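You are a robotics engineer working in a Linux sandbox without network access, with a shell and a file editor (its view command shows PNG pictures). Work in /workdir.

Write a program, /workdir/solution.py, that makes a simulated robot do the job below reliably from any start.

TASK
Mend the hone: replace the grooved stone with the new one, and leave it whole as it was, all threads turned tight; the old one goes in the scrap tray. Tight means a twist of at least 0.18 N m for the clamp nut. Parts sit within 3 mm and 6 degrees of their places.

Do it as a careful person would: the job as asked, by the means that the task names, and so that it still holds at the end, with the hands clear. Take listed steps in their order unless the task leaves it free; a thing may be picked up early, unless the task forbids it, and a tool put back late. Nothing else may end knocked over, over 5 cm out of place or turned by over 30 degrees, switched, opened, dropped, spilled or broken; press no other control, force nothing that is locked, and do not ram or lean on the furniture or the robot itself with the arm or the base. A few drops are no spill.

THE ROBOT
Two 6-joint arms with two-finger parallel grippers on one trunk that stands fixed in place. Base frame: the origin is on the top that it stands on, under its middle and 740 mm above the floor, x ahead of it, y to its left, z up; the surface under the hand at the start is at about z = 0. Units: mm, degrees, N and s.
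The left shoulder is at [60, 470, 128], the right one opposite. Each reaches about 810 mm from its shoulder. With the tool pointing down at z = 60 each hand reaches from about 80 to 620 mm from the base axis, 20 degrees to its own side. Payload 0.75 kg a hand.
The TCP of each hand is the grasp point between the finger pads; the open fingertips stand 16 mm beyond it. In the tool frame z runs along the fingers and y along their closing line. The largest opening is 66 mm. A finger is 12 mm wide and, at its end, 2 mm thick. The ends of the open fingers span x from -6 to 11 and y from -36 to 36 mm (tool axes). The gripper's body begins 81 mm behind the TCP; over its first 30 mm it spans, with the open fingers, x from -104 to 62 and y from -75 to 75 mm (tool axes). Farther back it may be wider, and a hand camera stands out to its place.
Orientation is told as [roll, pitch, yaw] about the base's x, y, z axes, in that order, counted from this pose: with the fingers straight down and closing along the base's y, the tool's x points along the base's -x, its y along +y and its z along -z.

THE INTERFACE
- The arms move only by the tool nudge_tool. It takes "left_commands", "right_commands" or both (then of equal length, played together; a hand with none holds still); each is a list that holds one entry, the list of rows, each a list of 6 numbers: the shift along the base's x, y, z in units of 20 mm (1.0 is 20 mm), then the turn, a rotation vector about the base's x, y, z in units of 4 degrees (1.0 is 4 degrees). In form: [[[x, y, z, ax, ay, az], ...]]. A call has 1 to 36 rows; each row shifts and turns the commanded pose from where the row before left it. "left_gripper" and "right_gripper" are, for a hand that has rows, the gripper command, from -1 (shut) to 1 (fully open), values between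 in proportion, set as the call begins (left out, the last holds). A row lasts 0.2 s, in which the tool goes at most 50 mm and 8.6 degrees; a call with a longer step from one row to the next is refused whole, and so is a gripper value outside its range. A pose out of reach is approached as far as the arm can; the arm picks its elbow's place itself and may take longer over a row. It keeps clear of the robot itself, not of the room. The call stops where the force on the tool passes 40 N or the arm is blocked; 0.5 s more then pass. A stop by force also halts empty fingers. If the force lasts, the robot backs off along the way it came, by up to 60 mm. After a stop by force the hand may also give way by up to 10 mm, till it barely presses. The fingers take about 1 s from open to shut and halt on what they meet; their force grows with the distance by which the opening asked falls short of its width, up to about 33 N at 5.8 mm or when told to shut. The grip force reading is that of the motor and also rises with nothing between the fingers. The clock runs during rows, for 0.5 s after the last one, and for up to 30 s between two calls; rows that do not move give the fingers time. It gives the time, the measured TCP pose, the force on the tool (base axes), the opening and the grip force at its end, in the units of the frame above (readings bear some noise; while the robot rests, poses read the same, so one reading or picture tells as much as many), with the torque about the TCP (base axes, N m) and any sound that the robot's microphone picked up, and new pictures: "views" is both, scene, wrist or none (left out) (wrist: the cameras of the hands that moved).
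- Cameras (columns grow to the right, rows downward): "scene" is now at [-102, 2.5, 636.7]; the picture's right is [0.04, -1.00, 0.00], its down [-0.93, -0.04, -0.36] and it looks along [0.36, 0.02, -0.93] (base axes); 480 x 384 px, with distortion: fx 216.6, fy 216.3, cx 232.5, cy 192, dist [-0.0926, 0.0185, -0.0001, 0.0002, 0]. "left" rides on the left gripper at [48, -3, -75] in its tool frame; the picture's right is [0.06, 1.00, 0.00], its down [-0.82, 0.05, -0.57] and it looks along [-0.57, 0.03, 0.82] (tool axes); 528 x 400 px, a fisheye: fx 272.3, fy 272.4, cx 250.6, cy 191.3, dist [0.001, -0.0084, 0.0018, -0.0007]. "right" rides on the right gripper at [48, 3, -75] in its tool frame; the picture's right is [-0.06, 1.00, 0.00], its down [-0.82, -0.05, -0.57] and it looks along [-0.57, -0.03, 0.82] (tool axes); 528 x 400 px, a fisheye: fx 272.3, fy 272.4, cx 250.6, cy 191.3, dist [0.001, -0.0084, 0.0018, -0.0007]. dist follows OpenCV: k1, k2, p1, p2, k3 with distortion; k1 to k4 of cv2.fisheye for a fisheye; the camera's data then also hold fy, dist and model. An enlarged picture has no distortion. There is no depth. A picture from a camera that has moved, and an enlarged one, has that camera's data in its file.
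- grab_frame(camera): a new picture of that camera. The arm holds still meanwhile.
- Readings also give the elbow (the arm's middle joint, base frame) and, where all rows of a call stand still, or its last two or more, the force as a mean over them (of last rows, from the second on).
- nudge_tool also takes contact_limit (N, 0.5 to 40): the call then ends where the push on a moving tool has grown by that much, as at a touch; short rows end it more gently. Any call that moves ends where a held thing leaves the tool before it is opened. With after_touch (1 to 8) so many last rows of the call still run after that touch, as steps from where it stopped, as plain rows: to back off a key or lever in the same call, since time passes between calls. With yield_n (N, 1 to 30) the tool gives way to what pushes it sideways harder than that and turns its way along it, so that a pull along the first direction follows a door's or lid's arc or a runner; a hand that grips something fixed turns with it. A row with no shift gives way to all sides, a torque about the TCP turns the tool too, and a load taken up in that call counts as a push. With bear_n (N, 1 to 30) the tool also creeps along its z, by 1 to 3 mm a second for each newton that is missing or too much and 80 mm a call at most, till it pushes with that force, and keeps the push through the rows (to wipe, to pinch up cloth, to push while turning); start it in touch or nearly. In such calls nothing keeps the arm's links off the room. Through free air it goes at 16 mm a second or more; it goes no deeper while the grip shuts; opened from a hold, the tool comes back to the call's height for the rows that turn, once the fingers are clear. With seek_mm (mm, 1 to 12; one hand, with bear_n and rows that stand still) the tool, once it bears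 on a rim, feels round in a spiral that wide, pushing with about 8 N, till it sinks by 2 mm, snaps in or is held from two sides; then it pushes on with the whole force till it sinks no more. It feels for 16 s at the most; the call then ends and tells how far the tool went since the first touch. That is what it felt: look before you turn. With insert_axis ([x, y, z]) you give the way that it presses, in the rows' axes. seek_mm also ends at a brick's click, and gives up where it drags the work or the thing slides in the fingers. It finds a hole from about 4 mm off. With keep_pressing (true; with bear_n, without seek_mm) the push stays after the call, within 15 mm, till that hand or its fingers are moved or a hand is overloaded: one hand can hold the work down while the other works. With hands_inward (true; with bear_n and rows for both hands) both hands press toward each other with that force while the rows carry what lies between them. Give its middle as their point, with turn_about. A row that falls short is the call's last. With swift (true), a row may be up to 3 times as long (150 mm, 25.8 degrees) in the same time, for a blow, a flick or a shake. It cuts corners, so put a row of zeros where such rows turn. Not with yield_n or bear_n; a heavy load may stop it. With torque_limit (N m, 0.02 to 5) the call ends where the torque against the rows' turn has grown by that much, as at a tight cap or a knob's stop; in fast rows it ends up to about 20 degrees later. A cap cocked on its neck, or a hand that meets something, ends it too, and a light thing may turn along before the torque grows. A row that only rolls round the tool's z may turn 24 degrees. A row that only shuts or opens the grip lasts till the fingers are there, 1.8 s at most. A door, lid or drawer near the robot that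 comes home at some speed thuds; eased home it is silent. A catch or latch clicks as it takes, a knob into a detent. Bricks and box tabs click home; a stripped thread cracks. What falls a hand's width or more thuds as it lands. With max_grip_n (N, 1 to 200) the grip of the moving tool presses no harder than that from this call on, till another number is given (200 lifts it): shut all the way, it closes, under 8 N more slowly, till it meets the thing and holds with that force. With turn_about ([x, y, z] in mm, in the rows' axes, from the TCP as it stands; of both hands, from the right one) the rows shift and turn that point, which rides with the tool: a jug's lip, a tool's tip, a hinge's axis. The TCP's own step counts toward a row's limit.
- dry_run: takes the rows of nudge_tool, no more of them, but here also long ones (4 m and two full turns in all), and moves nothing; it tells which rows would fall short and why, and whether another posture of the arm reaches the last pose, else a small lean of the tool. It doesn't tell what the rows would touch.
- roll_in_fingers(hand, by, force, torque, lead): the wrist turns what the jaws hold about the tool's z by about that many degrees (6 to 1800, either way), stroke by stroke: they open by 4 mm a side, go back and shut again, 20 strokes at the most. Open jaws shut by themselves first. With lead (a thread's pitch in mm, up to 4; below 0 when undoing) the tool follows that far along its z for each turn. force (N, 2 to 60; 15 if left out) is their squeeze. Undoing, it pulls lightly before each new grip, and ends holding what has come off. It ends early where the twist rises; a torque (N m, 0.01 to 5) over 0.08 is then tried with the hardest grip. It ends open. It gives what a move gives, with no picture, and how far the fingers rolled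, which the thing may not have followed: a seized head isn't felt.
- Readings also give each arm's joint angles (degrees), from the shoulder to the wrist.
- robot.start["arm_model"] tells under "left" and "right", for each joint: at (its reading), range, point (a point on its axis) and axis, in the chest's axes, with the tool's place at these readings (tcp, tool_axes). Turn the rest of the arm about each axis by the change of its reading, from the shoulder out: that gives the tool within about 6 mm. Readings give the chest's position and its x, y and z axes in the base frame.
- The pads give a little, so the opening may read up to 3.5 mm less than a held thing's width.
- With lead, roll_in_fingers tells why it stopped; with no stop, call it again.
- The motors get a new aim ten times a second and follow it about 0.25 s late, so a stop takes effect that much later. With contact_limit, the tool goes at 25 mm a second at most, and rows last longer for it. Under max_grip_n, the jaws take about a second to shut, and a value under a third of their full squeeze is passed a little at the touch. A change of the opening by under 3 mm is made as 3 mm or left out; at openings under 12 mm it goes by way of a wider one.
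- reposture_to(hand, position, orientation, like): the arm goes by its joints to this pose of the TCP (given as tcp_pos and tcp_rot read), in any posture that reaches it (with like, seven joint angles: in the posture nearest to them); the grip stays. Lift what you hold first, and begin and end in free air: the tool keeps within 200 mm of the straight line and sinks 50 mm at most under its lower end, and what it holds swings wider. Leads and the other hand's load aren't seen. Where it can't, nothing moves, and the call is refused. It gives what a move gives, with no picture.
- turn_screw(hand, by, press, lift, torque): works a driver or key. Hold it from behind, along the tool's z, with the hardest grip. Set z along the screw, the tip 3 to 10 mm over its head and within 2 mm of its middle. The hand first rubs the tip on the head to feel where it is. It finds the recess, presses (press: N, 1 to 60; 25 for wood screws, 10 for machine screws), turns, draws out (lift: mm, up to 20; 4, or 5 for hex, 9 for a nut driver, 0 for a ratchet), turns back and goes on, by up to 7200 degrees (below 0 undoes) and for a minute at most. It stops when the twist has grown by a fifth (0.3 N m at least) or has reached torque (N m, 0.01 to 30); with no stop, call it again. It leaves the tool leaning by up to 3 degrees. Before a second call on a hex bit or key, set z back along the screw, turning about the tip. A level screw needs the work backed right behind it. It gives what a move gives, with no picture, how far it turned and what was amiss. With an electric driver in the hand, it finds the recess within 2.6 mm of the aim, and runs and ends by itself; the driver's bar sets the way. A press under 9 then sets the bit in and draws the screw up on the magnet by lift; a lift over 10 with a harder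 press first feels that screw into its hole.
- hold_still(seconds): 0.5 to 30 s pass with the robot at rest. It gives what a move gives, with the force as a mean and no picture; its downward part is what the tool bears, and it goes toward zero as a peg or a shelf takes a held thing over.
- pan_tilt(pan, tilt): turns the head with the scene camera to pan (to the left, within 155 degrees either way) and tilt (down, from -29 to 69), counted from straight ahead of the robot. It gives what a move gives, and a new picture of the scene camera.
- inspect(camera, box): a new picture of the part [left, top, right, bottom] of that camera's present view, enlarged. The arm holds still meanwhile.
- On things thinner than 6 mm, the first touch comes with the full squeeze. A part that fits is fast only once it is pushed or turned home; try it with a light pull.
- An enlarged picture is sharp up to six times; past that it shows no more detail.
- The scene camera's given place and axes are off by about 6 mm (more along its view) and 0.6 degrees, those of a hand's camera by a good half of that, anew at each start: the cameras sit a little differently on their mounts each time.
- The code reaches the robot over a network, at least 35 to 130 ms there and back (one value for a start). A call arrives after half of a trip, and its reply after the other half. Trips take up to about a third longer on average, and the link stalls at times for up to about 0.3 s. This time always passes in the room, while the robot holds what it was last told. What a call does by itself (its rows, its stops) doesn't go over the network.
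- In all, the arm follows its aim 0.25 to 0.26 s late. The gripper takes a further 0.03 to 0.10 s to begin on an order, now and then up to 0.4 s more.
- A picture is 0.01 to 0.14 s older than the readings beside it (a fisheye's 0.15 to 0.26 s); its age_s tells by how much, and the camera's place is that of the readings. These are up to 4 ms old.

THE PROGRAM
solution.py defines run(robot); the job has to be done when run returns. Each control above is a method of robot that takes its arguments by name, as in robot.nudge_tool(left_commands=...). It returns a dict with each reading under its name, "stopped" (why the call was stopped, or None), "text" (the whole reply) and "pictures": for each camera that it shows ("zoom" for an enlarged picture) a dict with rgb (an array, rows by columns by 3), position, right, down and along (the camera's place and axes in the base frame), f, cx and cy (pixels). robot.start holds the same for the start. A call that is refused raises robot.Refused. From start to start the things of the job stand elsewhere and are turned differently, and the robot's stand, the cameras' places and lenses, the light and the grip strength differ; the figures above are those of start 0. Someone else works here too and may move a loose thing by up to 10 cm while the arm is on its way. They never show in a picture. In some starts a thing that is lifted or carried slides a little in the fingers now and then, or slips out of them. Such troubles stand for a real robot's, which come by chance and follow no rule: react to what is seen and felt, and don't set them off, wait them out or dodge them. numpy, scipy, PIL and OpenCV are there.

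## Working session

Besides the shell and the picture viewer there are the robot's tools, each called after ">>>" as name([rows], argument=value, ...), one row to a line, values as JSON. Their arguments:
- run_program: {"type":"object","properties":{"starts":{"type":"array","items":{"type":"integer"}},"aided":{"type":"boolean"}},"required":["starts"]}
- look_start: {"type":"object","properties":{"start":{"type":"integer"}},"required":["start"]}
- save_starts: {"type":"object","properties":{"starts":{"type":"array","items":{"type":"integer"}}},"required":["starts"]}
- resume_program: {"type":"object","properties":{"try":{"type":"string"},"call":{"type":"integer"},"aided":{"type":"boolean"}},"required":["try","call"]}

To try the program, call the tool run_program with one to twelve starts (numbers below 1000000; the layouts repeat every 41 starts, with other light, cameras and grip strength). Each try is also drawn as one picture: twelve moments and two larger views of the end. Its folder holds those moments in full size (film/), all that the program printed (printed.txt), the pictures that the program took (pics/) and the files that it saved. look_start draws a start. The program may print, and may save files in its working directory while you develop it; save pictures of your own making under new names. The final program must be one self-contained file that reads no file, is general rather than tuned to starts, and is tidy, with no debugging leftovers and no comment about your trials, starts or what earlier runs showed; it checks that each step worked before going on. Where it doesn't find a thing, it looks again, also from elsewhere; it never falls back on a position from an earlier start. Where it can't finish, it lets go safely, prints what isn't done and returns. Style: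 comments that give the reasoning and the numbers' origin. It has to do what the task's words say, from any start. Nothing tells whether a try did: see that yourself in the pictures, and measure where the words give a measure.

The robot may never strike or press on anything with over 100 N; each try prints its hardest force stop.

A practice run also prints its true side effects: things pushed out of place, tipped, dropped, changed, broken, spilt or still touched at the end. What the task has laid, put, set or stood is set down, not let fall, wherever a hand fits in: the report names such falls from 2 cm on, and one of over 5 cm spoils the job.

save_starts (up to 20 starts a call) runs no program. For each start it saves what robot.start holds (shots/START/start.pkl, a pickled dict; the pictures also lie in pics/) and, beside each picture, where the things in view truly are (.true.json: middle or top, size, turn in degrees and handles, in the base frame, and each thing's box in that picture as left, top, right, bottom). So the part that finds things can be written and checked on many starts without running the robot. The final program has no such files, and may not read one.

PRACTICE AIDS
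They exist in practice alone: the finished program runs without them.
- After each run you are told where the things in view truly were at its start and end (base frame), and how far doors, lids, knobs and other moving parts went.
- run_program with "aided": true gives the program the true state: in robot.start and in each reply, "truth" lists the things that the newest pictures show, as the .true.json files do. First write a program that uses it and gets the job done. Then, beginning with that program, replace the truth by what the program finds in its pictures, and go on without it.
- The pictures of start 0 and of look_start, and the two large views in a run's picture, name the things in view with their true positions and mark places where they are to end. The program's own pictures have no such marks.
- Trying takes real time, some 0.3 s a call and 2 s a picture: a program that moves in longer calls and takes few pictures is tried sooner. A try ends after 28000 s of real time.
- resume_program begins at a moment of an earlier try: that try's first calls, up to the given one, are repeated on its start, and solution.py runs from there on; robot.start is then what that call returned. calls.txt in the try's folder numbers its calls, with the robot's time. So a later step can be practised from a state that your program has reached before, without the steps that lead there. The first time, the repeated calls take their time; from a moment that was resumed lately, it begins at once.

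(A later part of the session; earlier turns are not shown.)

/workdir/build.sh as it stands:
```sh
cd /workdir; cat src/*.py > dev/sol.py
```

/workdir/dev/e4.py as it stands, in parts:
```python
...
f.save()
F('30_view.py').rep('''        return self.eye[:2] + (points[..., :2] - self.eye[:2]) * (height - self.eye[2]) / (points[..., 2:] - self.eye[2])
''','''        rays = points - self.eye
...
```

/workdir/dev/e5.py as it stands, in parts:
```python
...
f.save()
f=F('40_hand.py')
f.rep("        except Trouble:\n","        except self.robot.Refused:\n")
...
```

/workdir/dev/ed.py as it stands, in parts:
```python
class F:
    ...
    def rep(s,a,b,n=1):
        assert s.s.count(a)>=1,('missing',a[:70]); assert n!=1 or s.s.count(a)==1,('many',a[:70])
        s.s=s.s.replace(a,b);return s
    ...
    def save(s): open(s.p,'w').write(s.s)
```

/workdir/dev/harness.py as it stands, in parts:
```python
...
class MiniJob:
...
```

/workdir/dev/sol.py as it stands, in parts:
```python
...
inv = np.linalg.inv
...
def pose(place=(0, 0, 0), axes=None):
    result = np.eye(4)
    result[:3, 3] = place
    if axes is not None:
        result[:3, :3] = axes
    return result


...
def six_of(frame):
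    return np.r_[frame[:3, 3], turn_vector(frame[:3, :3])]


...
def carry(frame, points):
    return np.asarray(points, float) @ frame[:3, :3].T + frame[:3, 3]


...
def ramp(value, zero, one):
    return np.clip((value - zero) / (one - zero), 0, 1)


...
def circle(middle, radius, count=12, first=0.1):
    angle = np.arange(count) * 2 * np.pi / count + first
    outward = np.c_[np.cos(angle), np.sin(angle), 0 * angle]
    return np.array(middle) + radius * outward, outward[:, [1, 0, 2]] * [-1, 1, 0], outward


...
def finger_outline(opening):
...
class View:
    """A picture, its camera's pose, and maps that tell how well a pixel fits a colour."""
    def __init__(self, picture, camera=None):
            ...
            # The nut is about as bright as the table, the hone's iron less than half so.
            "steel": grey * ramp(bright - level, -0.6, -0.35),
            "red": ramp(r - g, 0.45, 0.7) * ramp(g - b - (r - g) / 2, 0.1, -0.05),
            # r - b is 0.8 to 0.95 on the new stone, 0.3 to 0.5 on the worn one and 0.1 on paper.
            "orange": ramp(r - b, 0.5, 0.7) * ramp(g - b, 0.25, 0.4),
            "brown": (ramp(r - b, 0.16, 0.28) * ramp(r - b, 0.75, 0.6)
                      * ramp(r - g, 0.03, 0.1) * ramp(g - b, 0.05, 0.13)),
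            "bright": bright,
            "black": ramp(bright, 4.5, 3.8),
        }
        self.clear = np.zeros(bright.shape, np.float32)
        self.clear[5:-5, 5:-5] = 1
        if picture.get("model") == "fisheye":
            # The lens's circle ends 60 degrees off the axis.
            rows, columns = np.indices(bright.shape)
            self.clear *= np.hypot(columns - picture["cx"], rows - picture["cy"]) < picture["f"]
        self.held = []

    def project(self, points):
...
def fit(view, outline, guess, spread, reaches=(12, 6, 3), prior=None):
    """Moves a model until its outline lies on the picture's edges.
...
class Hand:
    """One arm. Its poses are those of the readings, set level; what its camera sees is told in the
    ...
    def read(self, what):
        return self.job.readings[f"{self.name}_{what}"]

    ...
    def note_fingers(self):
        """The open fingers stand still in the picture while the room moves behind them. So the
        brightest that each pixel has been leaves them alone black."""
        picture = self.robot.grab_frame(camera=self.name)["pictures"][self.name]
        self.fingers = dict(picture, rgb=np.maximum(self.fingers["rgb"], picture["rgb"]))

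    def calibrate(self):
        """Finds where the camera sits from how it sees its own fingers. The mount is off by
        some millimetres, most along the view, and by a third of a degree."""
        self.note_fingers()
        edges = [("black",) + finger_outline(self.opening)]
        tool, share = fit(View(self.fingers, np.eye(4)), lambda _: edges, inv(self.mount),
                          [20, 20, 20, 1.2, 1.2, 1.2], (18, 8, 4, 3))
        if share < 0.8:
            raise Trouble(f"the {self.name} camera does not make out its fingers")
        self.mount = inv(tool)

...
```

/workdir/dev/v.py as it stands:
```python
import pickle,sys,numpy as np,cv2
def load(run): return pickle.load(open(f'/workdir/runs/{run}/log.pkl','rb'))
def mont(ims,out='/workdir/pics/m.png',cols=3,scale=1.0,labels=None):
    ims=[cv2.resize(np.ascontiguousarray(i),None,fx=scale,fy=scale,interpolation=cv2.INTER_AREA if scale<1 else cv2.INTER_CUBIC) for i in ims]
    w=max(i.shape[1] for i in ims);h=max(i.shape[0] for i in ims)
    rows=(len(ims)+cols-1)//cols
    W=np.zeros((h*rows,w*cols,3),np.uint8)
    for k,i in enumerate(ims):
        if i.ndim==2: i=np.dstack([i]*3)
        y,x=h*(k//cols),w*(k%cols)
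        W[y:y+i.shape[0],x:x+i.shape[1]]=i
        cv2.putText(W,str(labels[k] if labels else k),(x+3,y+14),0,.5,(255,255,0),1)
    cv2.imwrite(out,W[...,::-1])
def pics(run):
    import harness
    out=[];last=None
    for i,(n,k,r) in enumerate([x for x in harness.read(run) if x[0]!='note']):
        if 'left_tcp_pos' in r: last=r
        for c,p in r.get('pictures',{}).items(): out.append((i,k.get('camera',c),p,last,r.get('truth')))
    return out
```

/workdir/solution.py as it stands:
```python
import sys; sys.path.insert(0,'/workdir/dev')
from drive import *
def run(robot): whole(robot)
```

>>> run_program(starts=[213,204,246,254,286,287,252,232,256,258,260,230], aided=true)

```text
start 213: the program ran to its end; ended at 839 s after 564 calls; force stops 0; side effects: none; picture: runs/051_start213/film.png
truly, at the start (base frame, mm): new stone middle [10.0, 279.0, 13.0], turned 66.0 degrees; stone clamp middle [95.0, -51.0, 45.0], turned -90.0 degrees; clamp nut middle [95.0, -59.0, 59.0], turned -90.0 degrees; grooved stone middle [95.0, 25.0, 25.0], turned -90.0 degrees; tray top [171.0, -273.0, 4.0], turned -72.0 degrees; honing leaflet middle [341.0, 73.0, 133.0], turned -97.0 degrees; scrap tray middle [171.0, -273.0, 13.0], turned -72.0 degrees
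truly, at the end (base frame, mm): new stone middle [96.0, 26.0, 25.0], turned 90.0 degrees; stone clamp middle [95.0, -50.0, 45.0], turned -90.0 degrees; clamp nut middle [95.0, -59.0, 59.0], turned 49.0 degrees; grooved stone middle [183.0, -267.0, 17.0], turned -76.0 degrees; tray top [171.0, -273.0, 4.0], turned -72.0 degrees; scrap tray middle [171.0, -273.0, 13.0], turned -72.0 degrees; middling rawhide disc middle [155.0, -700.0, 7.0], turned -90.0 degrees; honing leaflet middle [341.0, 73.0, 133.0], turned -97.0 degrees; wide brass plate middle [65.0, -700.0, 4.0], turned -90.0 degrees
The nut bore a twist of 0.36 N m, as read.

start 204: the program ran to its end; ended at 659 s after 437 calls; force stops 0; side effects: none; picture: runs/051_start204/film.png
truly, at the start (base frame, mm): new stone middle [180.0, 177.0, 13.0], turned -71.0 degrees; stone clamp middle [95.0, -51.0, 45.0], turned -90.0 degrees; clamp nut middle [95.0, -59.0, 59.0], turned -90.0 degrees; grooved stone middle [95.0, 25.0, 25.0], turned -90.0 degrees; tray top [180.0, -239.0, 4.0], turned -106.0 degrees; honing leaflet middle [407.0, -73.0, 133.0], turned -90.0 degrees; scrap tray middle [180.0, -239.0, 13.0], turned -106.0 degrees
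truly, at the end (base frame, mm): new stone middle [95.0, 25.0, 25.0], turned -90.0 degrees; stone clamp middle [95.0, -50.0, 45.0], turned -90.0 degrees; clamp nut middle [95.0, -59.0, 59.0], turned 30.0 degrees; grooved stone middle [183.0, -241.0, 17.0], turned -103.0 degrees; tray top [180.0, -239.0, 4.0], turned -106.0 degrees; scrap tray middle [180.0, -239.0, 13.0], turned -106.0 degrees; middling rawhide disc middle [155.0, -700.0, 7.0], turned -90.0 degrees; wide brass plate middle [65.0, -700.0, 4.0], turned -90.0 degrees; honing leaflet middle [407.0, -73.0, 133.0], turned -90.0 degrees
The nut bore a twist of 0.34 N m, as read.

start 246: the program ran to its end; ended at 771 s after 533 calls; force stops 0; side effects: none; picture: runs/051_start246/film.png
truly, at the start (base frame, mm): new stone middle [109.0, 317.0, 13.0], turned 39.0 degrees; stone clamp middle [95.0, -51.0, 45.0], turned -90.0 degrees; clamp nut middle [95.0, -59.0, 59.0], turned -90.0 degrees; grooved stone middle [95.0, 25.0, 25.0], turned -90.0 degrees; tray top [12.0, -238.0, 4.0], turned -98.0 degrees; honing leaflet middle [316.0, -89.0, 133.0], turned -90.0 degrees; scrap tray middle [12.0, -238.0, 13.0], turned -98.0 degrees
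truly, at the end (base frame, mm): new stone middle [96.0, 24.0, 25.0], turned 90.0 degrees; stone clamp middle [95.0, -50.0, 45.0], turned -91.0 degrees; clamp nut middle [95.0, -59.0, 59.0], turned -10.0 degrees; grooved stone middle [20.0, -232.0, 17.0], turned -98.0 degrees; tray top [12.0, -237.0, 4.0], turned -98.0 degrees; middling rawhide disc middle [155.0, -700.0, 7.0], turned -90.0 degrees; honing leaflet middle [316.0, -89.0, 133.0], turned -90.0 degrees; scrap tray middle [12.0, -237.0, 13.0], turned -98.0 degrees; wide brass plate middle [65.0, -700.0, 4.0], turned -90.0 degrees
The nut bore a twist of 0.34 N m, as read.

start 254: the program ran to its end; ended at 772 s after 486 calls; force stops 0; side effects: none; picture: runs/051_start254/film.png
truly, at the start (base frame, mm): new stone middle [10.0, 279.0, 13.0], turned 66.0 degrees; stone clamp middle [95.0, -51.0, 45.0], turned -90.0 degrees; clamp nut middle [95.0, -59.0, 59.0], turned -90.0 degrees; grooved stone middle [95.0, 25.0, 25.0], turned -90.0 degrees; tray top [171.0, -273.0, 4.0], turned -72.0 degrees; honing leaflet middle [341.0, 73.0, 133.0], turned -97.0 degrees; scrap tray middle [171.0, -273.0, 13.0], turned -72.0 degrees
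truly, at the end (base frame, mm): new stone middle [96.0, 26.0, 25.0], turned 90.0 degrees; stone clamp middle [95.0, -51.0, 45.0], turned -90.0 degrees; clamp nut middle [95.0, -59.0, 59.0], turned 43.0 degrees; grooved stone middle [183.0, -274.0, 17.0], turned -75.0 degrees; tray top [171.0, -273.0, 4.0], turned -72.0 degrees; scrap tray middle [171.0, -273.0, 13.0], turned -72.0 degrees; middling rawhide disc middle [155.0, -700.0, 7.0], turned -90.0 degrees; honing leaflet middle [341.0, 73.0, 133.0], turned -97.0 degrees; wide brass plate middle [65.0, -700.0, 4.0], turned -90.0 degrees
The nut bore a twist of 0.36 N m, as read.

start 286: the program ran to its end; ended at 765 s after 525 calls; force stops 0; side effects: none; picture: runs/051_start286/film.png
truly, at the start (base frame, mm): new stone middle [180.0, 177.0, 13.0], turned -71.0 degrees; stone clamp middle [95.0, -51.0, 45.0], turned -90.0 degrees; clamp nut middle [95.0, -59.0, 59.0], turned -90.0 degrees; grooved stone middle [95.0, 25.0, 25.0], turned -90.0 degrees; tray top [180.0, -239.0, 4.0], turned -106.0 degrees; honing leaflet middle [407.0, -73.0, 133.0], turned -90.0 degrees; scrap tray middle [180.0, -239.0, 13.0], turned -106.0 degrees
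truly, at the end (base frame, mm): new stone middle [96.0, 24.0, 25.0], turned -90.0 degrees; stone clamp middle [95.0, -50.0, 45.0], turned -91.0 degrees; clamp nut middle [95.0, -59.0, 59.0], turned 52.0 degrees; grooved stone middle [181.0, -242.0, 17.0], turned -103.0 degrees; tray top [180.0, -239.0, 4.0], turned -106.0 degrees; scrap tray middle [180.0, -239.0, 13.0], turned -106.0 degrees; middling rawhide disc middle [155.0, -700.0, 7.0], turned -90.0 degrees; wide brass plate middle [65.0, -700.0, 4.0], turned -90.0 degrees; honing leaflet middle [407.0, -73.0, 133.0], turned -90.0 degrees
The nut bore a twist of 0.34 N m, as read.

start 287: the program ran to its end; ended at 966 s after 624 calls; force stops 0; side effects: none; picture: runs/051_start287/film.png
truly, at the start (base frame, mm): new stone middle [109.0, 317.0, 13.0], turned 39.0 degrees; stone clamp middle [95.0, -51.0, 45.0], turned -90.0 degrees; clamp nut middle [95.0, -59.0, 59.0], turned -90.0 degrees; grooved stone middle [95.0, 25.0, 25.0], turned -90.0 degrees; tray top [12.0, -238.0, 4.0], turned -98.0 degrees; honing leaflet middle [316.0, -89.0, 133.0], turned -90.0 degrees; scrap tray middle [12.0, -238.0, 13.0], turned -98.0 degrees
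truly, at the end (base frame, mm): new stone middle [95.0, 26.0, 25.0], turned 90.0 degrees; stone clamp middle [95.0, -50.0, 45.0], turned -91.0 degrees; clamp nut middle [95.0, -59.0, 59.0], turned -36.0 degrees; grooved stone middle [15.0, -237.0, 17.0], turned -98.0 degrees; tray top [12.0, -237.0, 4.0], turned -98.0 degrees; middling rawhide disc middle [155.0, -700.0, 7.0], turned -90.0 degrees; honing leaflet middle [316.0, -89.0, 133.0], turned -90.0 degrees; scrap tray middle [12.0, -237.0, 13.0], turned -98.0 degrees; wide brass plate middle [65.0, -700.0, 4.0], turned -90.0 degrees
The nut bore a twist of 0.36 N m, as read.

start 252: the program ran to its end; ended at 772 s after 500 calls; force stops 0; side effects: none; picture: runs/051_start252/film.png
truly, at the start (base frame, mm): new stone middle [143.0, -305.0, 13.0], turned 167.0 degrees; stone clamp middle [105.0, 51.0, 45.0], turned 90.0 degrees; clamp nut middle [105.0, 59.0, 59.0], turned 90.0 degrees; grooved stone middle [105.0, -25.0, 25.0], turned 90.0 degrees; tray top [34.0, 236.0, 4.0], turned 53.0 degrees; largest rawhide disc middle [385.0, 430.0, 7.0], turned 101.0 degrees; scrap tray middle [34.0, 236.0, 13.0], turned 53.0 degrees
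truly, at the end (base frame, mm): new stone middle [104.0, -24.0, 25.0], turned 90.0 degrees; stone clamp middle [105.0, 50.0, 45.0], turned 90.0 degrees; clamp nut middle [105.0, 59.0, 59.0], turned 82.0 degrees; grooved stone middle [41.0, 239.0, 17.0], turned 61.0 degrees; tray top [34.0, 236.0, 4.0], turned 53.0 degrees; largest rawhide disc middle [385.0, 430.0, 7.0], turned 101.0 degrees; steel spacer middle [225.0, 700.0, 4.0], turned 90.0 degrees; scrap tray middle [34.0, 236.0, 13.0], turned 53.0 degrees; wide brass plate middle [135.0, 700.0, 4.0], turned 90.0 degrees; middling rawhide disc middle [45.0, 700.0, 7.0], turned 90.0 degrees
The nut bore a twist of 0.35 N m, as read.

start 232: the program ran to its end; ended at 891 s after 584 calls; force stops 0; side effects: none; picture: runs/051_start232/film.png
truly, at the start (base frame, mm): new stone middle [147.0, -336.0, 13.0], turned -31.0 degrees; stone clamp middle [105.0, 51.0, 45.0], turned 90.0 degrees; clamp nut middle [105.0, 59.0, 59.0], turned 90.0 degrees; grooved stone middle [105.0, -25.0, 25.0], turned 90.0 degrees; tray top [60.0, 236.0, 4.0], turned 58.0 degrees; scrap tray middle [60.0, 236.0, 13.0], turned 58.0 degrees; largest rawhide disc middle [385.0, 430.0, 7.0], turned 101.0 degrees
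truly, at the end (base frame, mm): new stone middle [104.0, -26.0, 25.0], turned -90.0 degrees; stone clamp middle [105.0, 51.0, 45.0], turned 89.0 degrees; clamp nut middle [105.0, 59.0, 59.0], turned 60.0 degrees; grooved stone middle [62.0, 236.0, 17.0], turned 55.0 degrees; tray top [60.0, 236.0, 4.0], turned 58.0 degrees; largest rawhide disc middle [385.0, 430.0, 7.0], turned 101.0 degrees; scrap tray middle [60.0, 236.0, 13.0], turned 58.0 degrees; steel spacer middle [225.0, 700.0, 4.0], turned 90.0 degrees; wide brass plate middle [135.0, 700.0, 4.0], turned 90.0 degrees
  [165] stopped: stopped in row 12 (left hand): the held thing left the tool; the commanded pose is now the measured one
Trying to scrap the grooved stone: the left arm was stopped (stopped in row 12 (left hand): the held thing left the tool; the commanded pose is now the measured one).
The nut bore a twist of 0.35 N m, as read.

start 256: the program ran to its end; ended at 331 s after 192 calls; force stops 0; side effects: none; picture: runs/051_start256/film.png
truly, at the start (base frame, mm): new stone middle [112.0, 291.0, 13.0], turned 114.0 degrees; stone clamp middle [95.0, -1.0, 45.0], turned -90.0 degrees; clamp nut middle [95.0, -9.0, 59.0], turned -90.0 degrees; grooved stone middle [95.0, 75.0, 25.0], turned -90.0 degrees; tray top [6.0, -175.0, 4.0], turned -64.0 degrees; middling rawhide disc middle [155.0, -650.0, 7.0], turned -90.0 degrees; wide brass plate middle [65.0, -650.0, 4.0], turned -90.0 degrees; honing leaflet middle [381.0, 36.0, 133.0], turned -84.0 degrees
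truly, at the end (base frame, mm): new stone middle [112.0, 291.0, 13.0], turned 114.0 degrees; stone clamp middle [95.0, -1.0, 45.0], turned -90.0 degrees; clamp nut middle [95.0, -9.0, 59.0], turned -90.0 degrees; grooved stone middle [95.0, 75.0, 25.0], turned -90.0 degrees; tray top [6.0, -175.0, 4.0], turned -64.0 degrees; scrap tray middle [6.0, -175.0, 13.0], turned -64.0 degrees; honing leaflet middle [381.0, 36.0, 133.0], turned -84.0 degrees
Trying to find the things: the right camera does not make out its fingers.
Trying to find the things: the right camera does not make out its fingers.
Trying to find the things: the right camera does not make out its fingers.
Trying to find the things: the right camera does not make out its fingers.
Trying to find the things: the right camera does not make out its fingers.
Trying to find the things: the right camera does not make out its fingers.
Trying to find the things: the right camera does not make out its fingers.
Trying to find the things: the right camera does not make out its fingers.
GAVE UP find the things

start 258: the program ran to its end; ended at 805 s after 544 calls; force stops 0; side effects: none; picture: runs/051_start258/film.png
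truly, at the start (base frame, mm): new stone middle [103.0, 281.0, 13.0], turned -22.0 degrees; stone clamp middle [95.0, -1.0, 45.0], turned -90.0 degrees; clamp nut middle [95.0, -9.0, 59.0], turned -90.0 degrees; grooved stone middle [95.0, 75.0, 25.0], turned -90.0 degrees; tray top [16.0, -213.0, 4.0], turned -120.0 degrees; honing leaflet middle [371.0, 125.0, 133.0], turned -76.0 degrees; scrap tray middle [16.0, -213.0, 13.0], turned -120.0 degrees
truly, at the end (base frame, mm): new stone middle [95.0, 76.0, 25.0], turned -90.0 degrees; stone clamp middle [95.0, 0.0, 45.0], turned -90.0 degrees; clamp nut middle [95.0, -9.0, 59.0], turned 35.0 degrees; grooved stone middle [15.0, -212.0, 17.0], turned -116.0 degrees; tray top [16.0, -213.0, 4.0], turned -120.0 degrees; middling rawhide disc middle [155.0, -650.0, 7.0], turned -90.0 degrees; honing leaflet middle [371.0, 125.0, 133.0], turned -76.0 degrees; wide brass plate middle [65.0, -650.0, 4.0], turned -90.0 degrees; scrap tray middle [16.0, -213.0, 13.0], turned -120.0 degrees; steel spacer middle [-25.0, -650.0, 4.0], turned -90.0 degrees; smallest rawhide disc middle [65.0, -740.0, 7.0], turned -90.0 degrees
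  [140] stopped: stopped in row 11 (right hand): the held thing left the tool; the commanded pose is now the measured one
Trying to take the clamp off: the right arm was stopped (stopped in row 11 (right hand): the held thing left the tool; the commanded pose is now the measured one).
  [164] stopped: stopped in row 8 (right hand): the held thing left the tool; the commanded pose is now the measured one
Trying to take the clamp off: the right arm was stopped (stopped in row 8 (right hand): the held thing left the tool; the commanded pose is now the measured one).
The nut bore a twist of 0.35 N m, as read.

start 260: the program ran to its end; ended at 754 s after 468 calls; force stops 0; side effects: none; picture: runs/051_start260/film.png
truly, at the start (base frame, mm): new stone middle [181.0, 287.0, 13.0], turned -98.0 degrees; stone clamp middle [95.0, -1.0, 45.0], turned -90.0 degrees; clamp nut middle [95.0, -9.0, 59.0], turned -90.0 degrees; grooved stone middle [95.0, 75.0, 25.0], turned -90.0 degrees; tray top [176.0, -197.0, 4.0], turned -81.0 degrees; honing leaflet middle [341.0, 145.0, 133.0], turned -86.0 degrees; scrap tray middle [176.0, -197.0, 13.0], turned -81.0 degrees
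truly, at the end (base frame, mm): new stone middle [96.0, 76.0, 25.0], turned -90.0 degrees; stone clamp middle [95.0, -1.0, 45.0], turned -90.0 degrees; clamp nut middle [95.0, -9.0, 59.0], turned 29.0 degrees; grooved stone middle [176.0, -195.0, 17.0], turned -84.0 degrees; tray top [176.0, -197.0, 4.0], turned -81.0 degrees; honing leaflet middle [341.0, 145.0, 133.0], turned -86.0 degrees; scrap tray middle [176.0, -197.0, 13.0], turned -81.0 degrees; middling rawhide disc middle [155.0, -650.0, 7.0], turned -90.0 degrees; wide brass plate middle [65.0, -650.0, 4.0], turned -90.0 degrees; smallest rawhide disc middle [65.0, -740.0, 7.0], turned -90.0 degrees
The nut bore a twist of 0.34 N m, as read.

start 230: the program ran to its end; ended at 846 s after 571 calls; force stops 0; side effects: none; picture: runs/051_start230/film.png
truly, at the start (base frame, mm): new stone middle [199.0, 336.0, 13.0], turned 149.0 degrees; stone clamp middle [95.0, -1.0, 45.0], turned -90.0 degrees; clamp nut middle [95.0, -9.0, 59.0], turned -90.0 degrees; grooved stone middle [95.0, 75.0, 25.0], turned -90.0 degrees; tray top [111.0, -214.0, 4.0], turned -83.0 degrees; honing leaflet middle [405.0, 160.0, 133.0], turned -90.0 degrees; scrap tray middle [111.0, -214.0, 13.0], turned -83.0 degrees
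truly, at the end (base frame, mm): new stone middle [95.0, 75.0, 25.0], turned -90.0 degrees; stone clamp middle [95.0, -1.0, 45.0], turned -90.0 degrees; clamp nut middle [95.0, -9.0, 59.0], turned -28.0 degrees; grooved stone middle [117.0, -209.0, 17.0], turned -83.0 degrees; tray top [111.0, -214.0, 4.0], turned -83.0 degrees; middling rawhide disc middle [155.0, -650.0, 7.0], turned -90.0 degrees; honing leaflet middle [405.0, 160.0, 133.0], turned -90.0 degrees; scrap tray middle [111.0, -214.0, 13.0], turned -83.0 degrees; wide brass plate middle [65.0, -650.0, 4.0], turned -90.0 degrees; smallest rawhide disc middle [65.0, -740.0, 7.0], turned -90.0 degrees
  [295] stopped: stopped in row 8 (right hand): the held thing left the tool; the commanded pose is now the measured one
Trying to put the clamp on: the right arm was stopped (stopped in row 8 (right hand): the held thing left the tool; the commanded pose is now the measured one).
The nut bore a twist of 0.33 N m, as read.
```

```bash
cd /workdir/dev; for r in ../runs/051_start*; do echo -n "$(basename $r) "; grep -B1 "search red solid\|TROUBLE find" $r/log.txt | grep fit | awk '{printf "%s ",$3}'; echo; done; cat > cal3.py <<'E'
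from v import *
from sol import *
import harness
run='051_start256';c='right';rec=harness.read(run);start=rec[0][2];P=pics(run)
mine=[(i,p,last) for i,cc,p,last,t in P if cc==c][:3]
class R: pass
R.start=start;j=harness.MiniJob(R);h=Hand(j,c);guess=inv(h.mount);e=[("black",)+finger_outline(h.opening)];ims=[];lab=[]
for sel in ([0],[1],[2],[0,1,2]):
    p=dict(mine[1][1],rgb=np.max([mine[k][1]['rgb'] for k in sel],axis=0));view=View(p,np.eye(4))
    tool,share=fit(view,lambda _:e,guess,[20,20,20,1.2,1.2,1.2],(18,8,4,3));print(sel,share,six_of(inv(guess)@tool).round(1))
    im=cv2.resize(p['rgb'],None,fx=1.7,fy=1.7,interpolation=cv2.INTER_CUBIC)
    for T,col in ((guess,(255,255,0)),(tool,(255,0,0))):
        for q in view.project(carry(T,e[0][1])): cv2.circle(im,tuple((q*1.7+.35).round().astype(int).tolist()),1,col,-1)
    ims.append(im[150:550]);lab.append(f'{sel} {share:.2f}')
mont(ims,cols=2,labels=lab)
E
python3 cal3.py
```

```text
051_start204 0.97 0.97 
051_start213 0.87 0.97 
051_start230 0.85 0.95 
051_start232 0.98 0.89 
051_start246 0.97 0.98 
051_start252 0.90 0.94 
051_start254 0.97 0.97 
051_start256 1.00 0.77 0.98 0.74 0.98 0.74 0.98 0.69 0.98 0.69 0.98 0.69 0.98 0.69 0.98 0.69 
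051_start258 0.92 0.81 
051_start260 0.97 0.97 
051_start286 0.97 0.97 
051_start287 0.97 0.95 
[0] 0.8709677419354839 [ 0.5 -1.1 -0.2  0.   0.2  0. ]
[1] 0.9032258064516129 [ 0.5 -1.1 -0.2  0.   0.2  0. ]
[2] 0.6935483870967742 [ 0.4 -0.8 -0.8  0.2  0.5  0.6]
[0, 1, 2] 0.7741935483870968 [ 0.5 -1.1 -0.2  0.   0.2 -0. ]
```

View /workdir/pics/m.png

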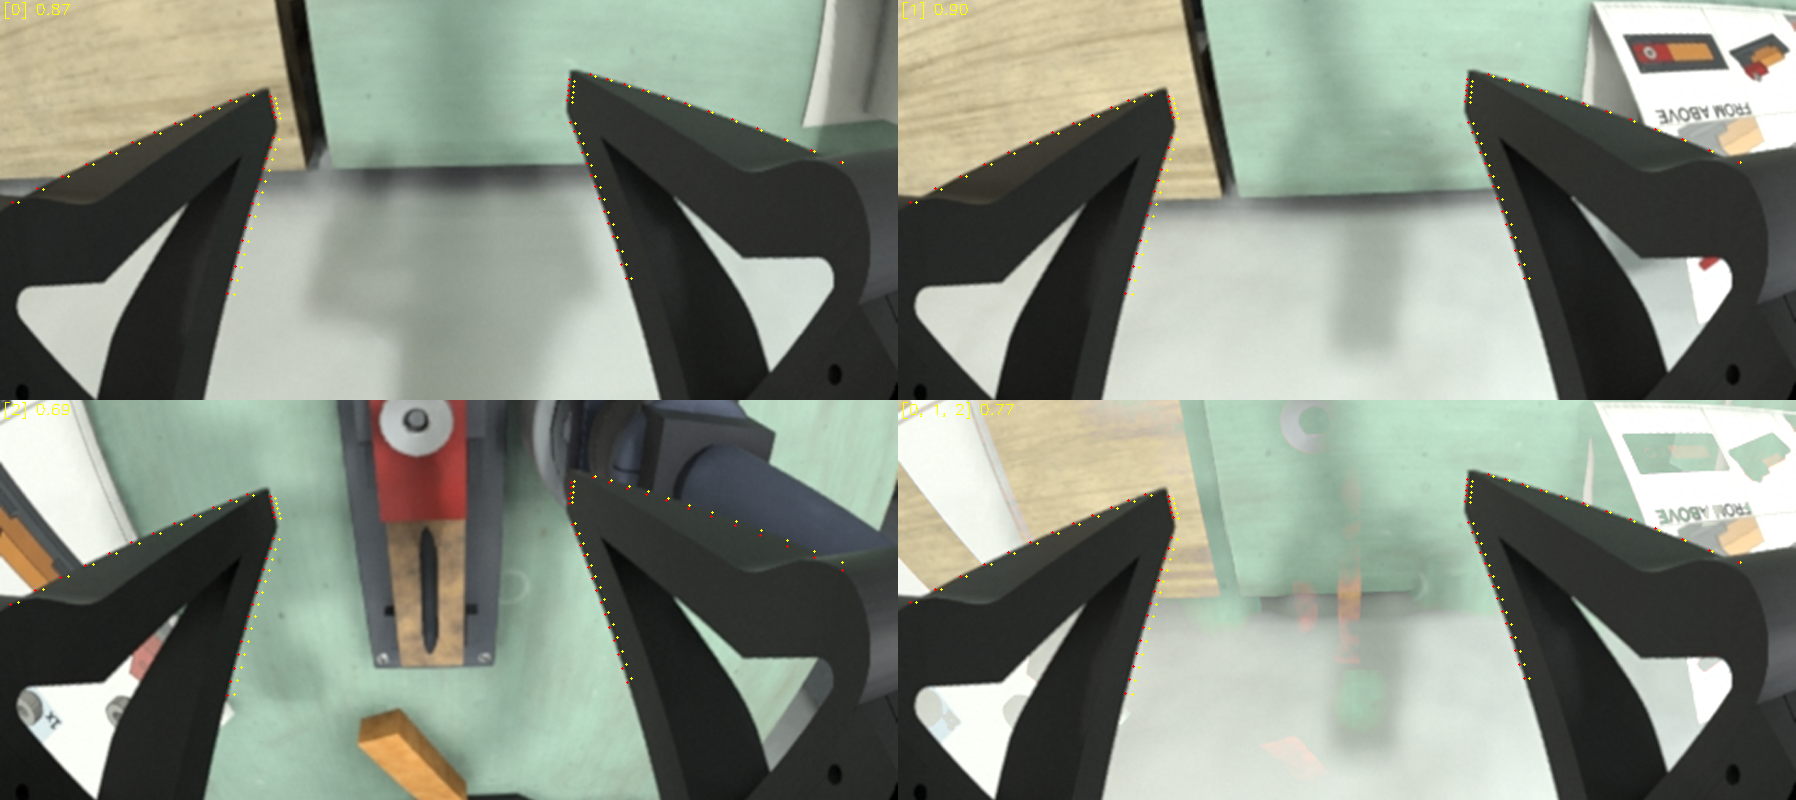

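```bash
cd /workdir/dev; cat > e7.py <<'E'
from ed import F
F('30_view.py').rep('''            "black": ramp(bright, 4.5, 3.8),
''','''            "black": ramp(bright, 4.5, 3.8),
            "dark": ramp(bright - level, -0.3, -0.75),
''').save()
F('40_hand.py').rep('[("black",) + finger_outline','[("dark",) + finger_outline').rep("if share < 0.8:","if share < 0.72:").rep("leaves them alone black","leaves them alone dark").save()
E
python3 e7.py; sh ../build.sh; cat > cal4.py <<'E'
from sol import *
import harness,glob,os,cv2,json
np.set_printoptions(precision=1,suppress=True,linewidth=200)
res=[]
for d in sorted(glob.glob('../runs/04[68]_start*')+glob.glob('../runs/051_start*')):
    for c in ('left','right'):
        fs=sorted(glob.glob(f'{d}/pics/*_{c}.png'))[:2 if '046' in d else 3]
        j=json.load(open(fs[0][:-3]+'json'));j.setdefault('f',j.get('fx'))
        ims=[cv2.imread(f)[...,::-1] for f in fs]
        cam=pose((48,-3 if c=='left' else 3,-75),np.linalg.qr(np.array([[.06,1,0],[-.82,.05,-.57],[-.57,.03,.82]]).T)[0]*[-1,1,1] ) if 0 else None
        s=1 if c=='left' else -1
        u,_,v=np.linalg.svd(np.array([[.06*s,1,0],[-.82,.05*s,-.57],[-.57,.03*s,.82]]).T);guess=inv(pose((48,-3*s,-75),u@v))
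        view=View(dict(j,rgb=np.max(ims,axis=0)),np.eye(4));o=[]
        for kind in ('black','dark'):
            o.append(fit(view,lambda _:[(kind,)+finger_outline(65.9)],guess,[20,20,20,1.2,1.2,1.2],(18,8,4,3)))
        res.append((o[0][1],o[1][1],np.abs(six_of(inv(o[0][0])@o[1][0])).max()))
r=np.array(res);print(len(r));print('black',np.sort(r[:,0])[:8].round(2).tolist());print('dark',np.sort(r[:,1])[:8].round(2).tolist());print('diff',np.sort(r[:,2])[-5:].round(2).tolist())
E
python3 cal4.py; cd ../runs; for s in 213 204 246 254 286 287 252 232 258 260 230; do echo -n "$s: "; grep "== state" 051_start$s/log.txt | awk '{printf "%s ",$4}'; grep "off new stone\|off clamp" 051_start$s/log.txt | sed 's/.*\[/[/' | tr '\n' ' '; echo; done; grep "hold new\|hold groo" 051_start{213,287}/log.txt | cut -c1-110
```

```text
72
black [0.77, 0.81, 0.87, 0.87, 0.87, 0.89, 0.9, 0.92]
dark [0.85, 0.89, 0.89, 0.9, 0.9, 0.9, 0.92, 0.92]
diff [0.1, 0.1, 0.1, 0.1, 0.15]
213: 26 159 181 216 294 348 488 562 564 [ 1.6   0.79  1.49  0.43 -0.81 -0.01] [-0.59  0.31  1.18 -0.03  0.01 -0.08] 
204: 26 144 169 202 234 273 398 435 437 [-1.79  1.09  1.62 -0.07  0.01 -0.25] [-0.59 -0.12  0.93  0.18  0.1  -0.14] 
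246: 26 148 170 205 275 329 465 531 533 [-1.05 -0.03  0.26  0.18 -0.49  0.07] [-0.25 -0.2   1.48  0.29  0.21 -0.05] 
254: 26 127 149 186 264 308 446 484 486 [ 0.11  0.46  0.54  0.77 -0.4  -0.18] [0.51 0.11 0.94 0.13 0.14 0.24] 
286: 26 143 168 205 248 300 452 523 525 [-0.76  0.54  1.   -0.24 -0.55 -0.02] [-0.66  0.25  1.13 -0.1   0.01 -0.2 ] 
287: 26 160 186 223 305 403 555 622 624 [ 0.45  0.39  0.6  -0.03 -0.85  0.31] [-0.45  0.47  1.11  0.27 -0.02 -0.13] 
252: 26 148 174 208 248 298 471 498 500 [-0.57 -0.26  0.26  0.26  0.01 -0.13] [-0.57 -0.62  0.17 -0.    0.02  0.02] 
232: 26 136 158 257 332 375 523 582 584 [ 0.42  0.12 -0.22  0.67 -0.29 -0.24] [ 0.27  0.14  0.29  0.28  0.07 -0.39] 
258: 26 129 204 236 294 351 491 542 544 [ 0.94  0.65  1.59 -0.1  -1.29  0.26] [-0.82  0.27  0.98  0.26  0.   -0.07] 
260: 26 144 170 205 239 289 431 466 468 [ 1.08  0.05  1.21  0.35 -0.71  0.06] [ 0.18  0.61  1.38 -0.18 -0.23 -0.03] 
230: 26 141 167 235 276 387 525 569 571 [-0.93 -1.44  1.51 -0.72 -0.1   0.42] [-0.17  0.16  1.34 -0.3  -0.26  0.03] 
051_start213/log.txt:191     hold grooved stone [ 0.5 -0.   1.5 -0.   0.  -0.1]
051_start213/log.txt:196     hold grooved stone [ 0.7 -0.1 -1.5  0.   5.  -0.2]
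051_start213/log.txt:235     hold new stone [29.9 -0.1 -0.5 -0.  12.2 -0.5]
051_start213/log.txt:239     hold new stone [29.5 -0.1 -0.6 -0.  12.1 -0.4]
051_start213/log.txt:272     hold new stone [ 0.8 -0.  -1.   0.   0.2 -0. ]
051_start213/log.txt:276     hold new stone [ 1.8 -0.1 -0.6 -0.   0.4 -0. ]
051_start213/log.txt:282     hold new stone [ 1.7 -0.1 -0.6 -0.   0.3 -0. ]
051_start213/log.txt:288     hold new stone [ 2.  -0.1 -1.6 -0.  -3.   0.1]
051_start287/log.txt:200     hold grooved stone [-0.3 -0.   0.8  0.  -0.1 -0.1]
051_start287/log.txt:203     hold grooved stone [-0.1 -0.   0.7  0.   0.2 -0.2]
051_start287/log.txt:282     hold new stone [-0.6  0.2 -0.1 -0.   0.  -0.3]
051_start287/log.txt:290     hold new stone [-1.   0.2 -0.1 -0.  -0.2 -0.2]
051_start287/log.txt:299     hold new stone [-0.9 -0.  -1.4 -0.  -3.2  0. ]
```

```bash
cd /workdir && cat final.sh && sh final.sh && python3 dev/unused.py; wc -l solution.py; ls
```

```text
cd /workdir; sh build.sh; grep -v '^ *log(' dev/sol.py > solution.py; python3 -m py_compile solution.py; awk 'length>120{print FILENAME": "FNR": "length}' solution.py; wc -l solution.py
1839 solution.py
once: []
unknown: set()
{'table': 6, 'solid': 5, 'grey': 2, 'face': 4, 'pale': 2, 'steel': 3, 'red': 4, 'orange': 3, 'brown': 4, 'bright': 3, 'black': 2}
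1839 solution.py
__pycache__
build.sh
dev
devsol.sh
exp.py
final.sh
mont.py
pics
runs
shots
sol_A.py
solution.py
src
src_v1
src_v2
src_v3
start0
tab.py
```

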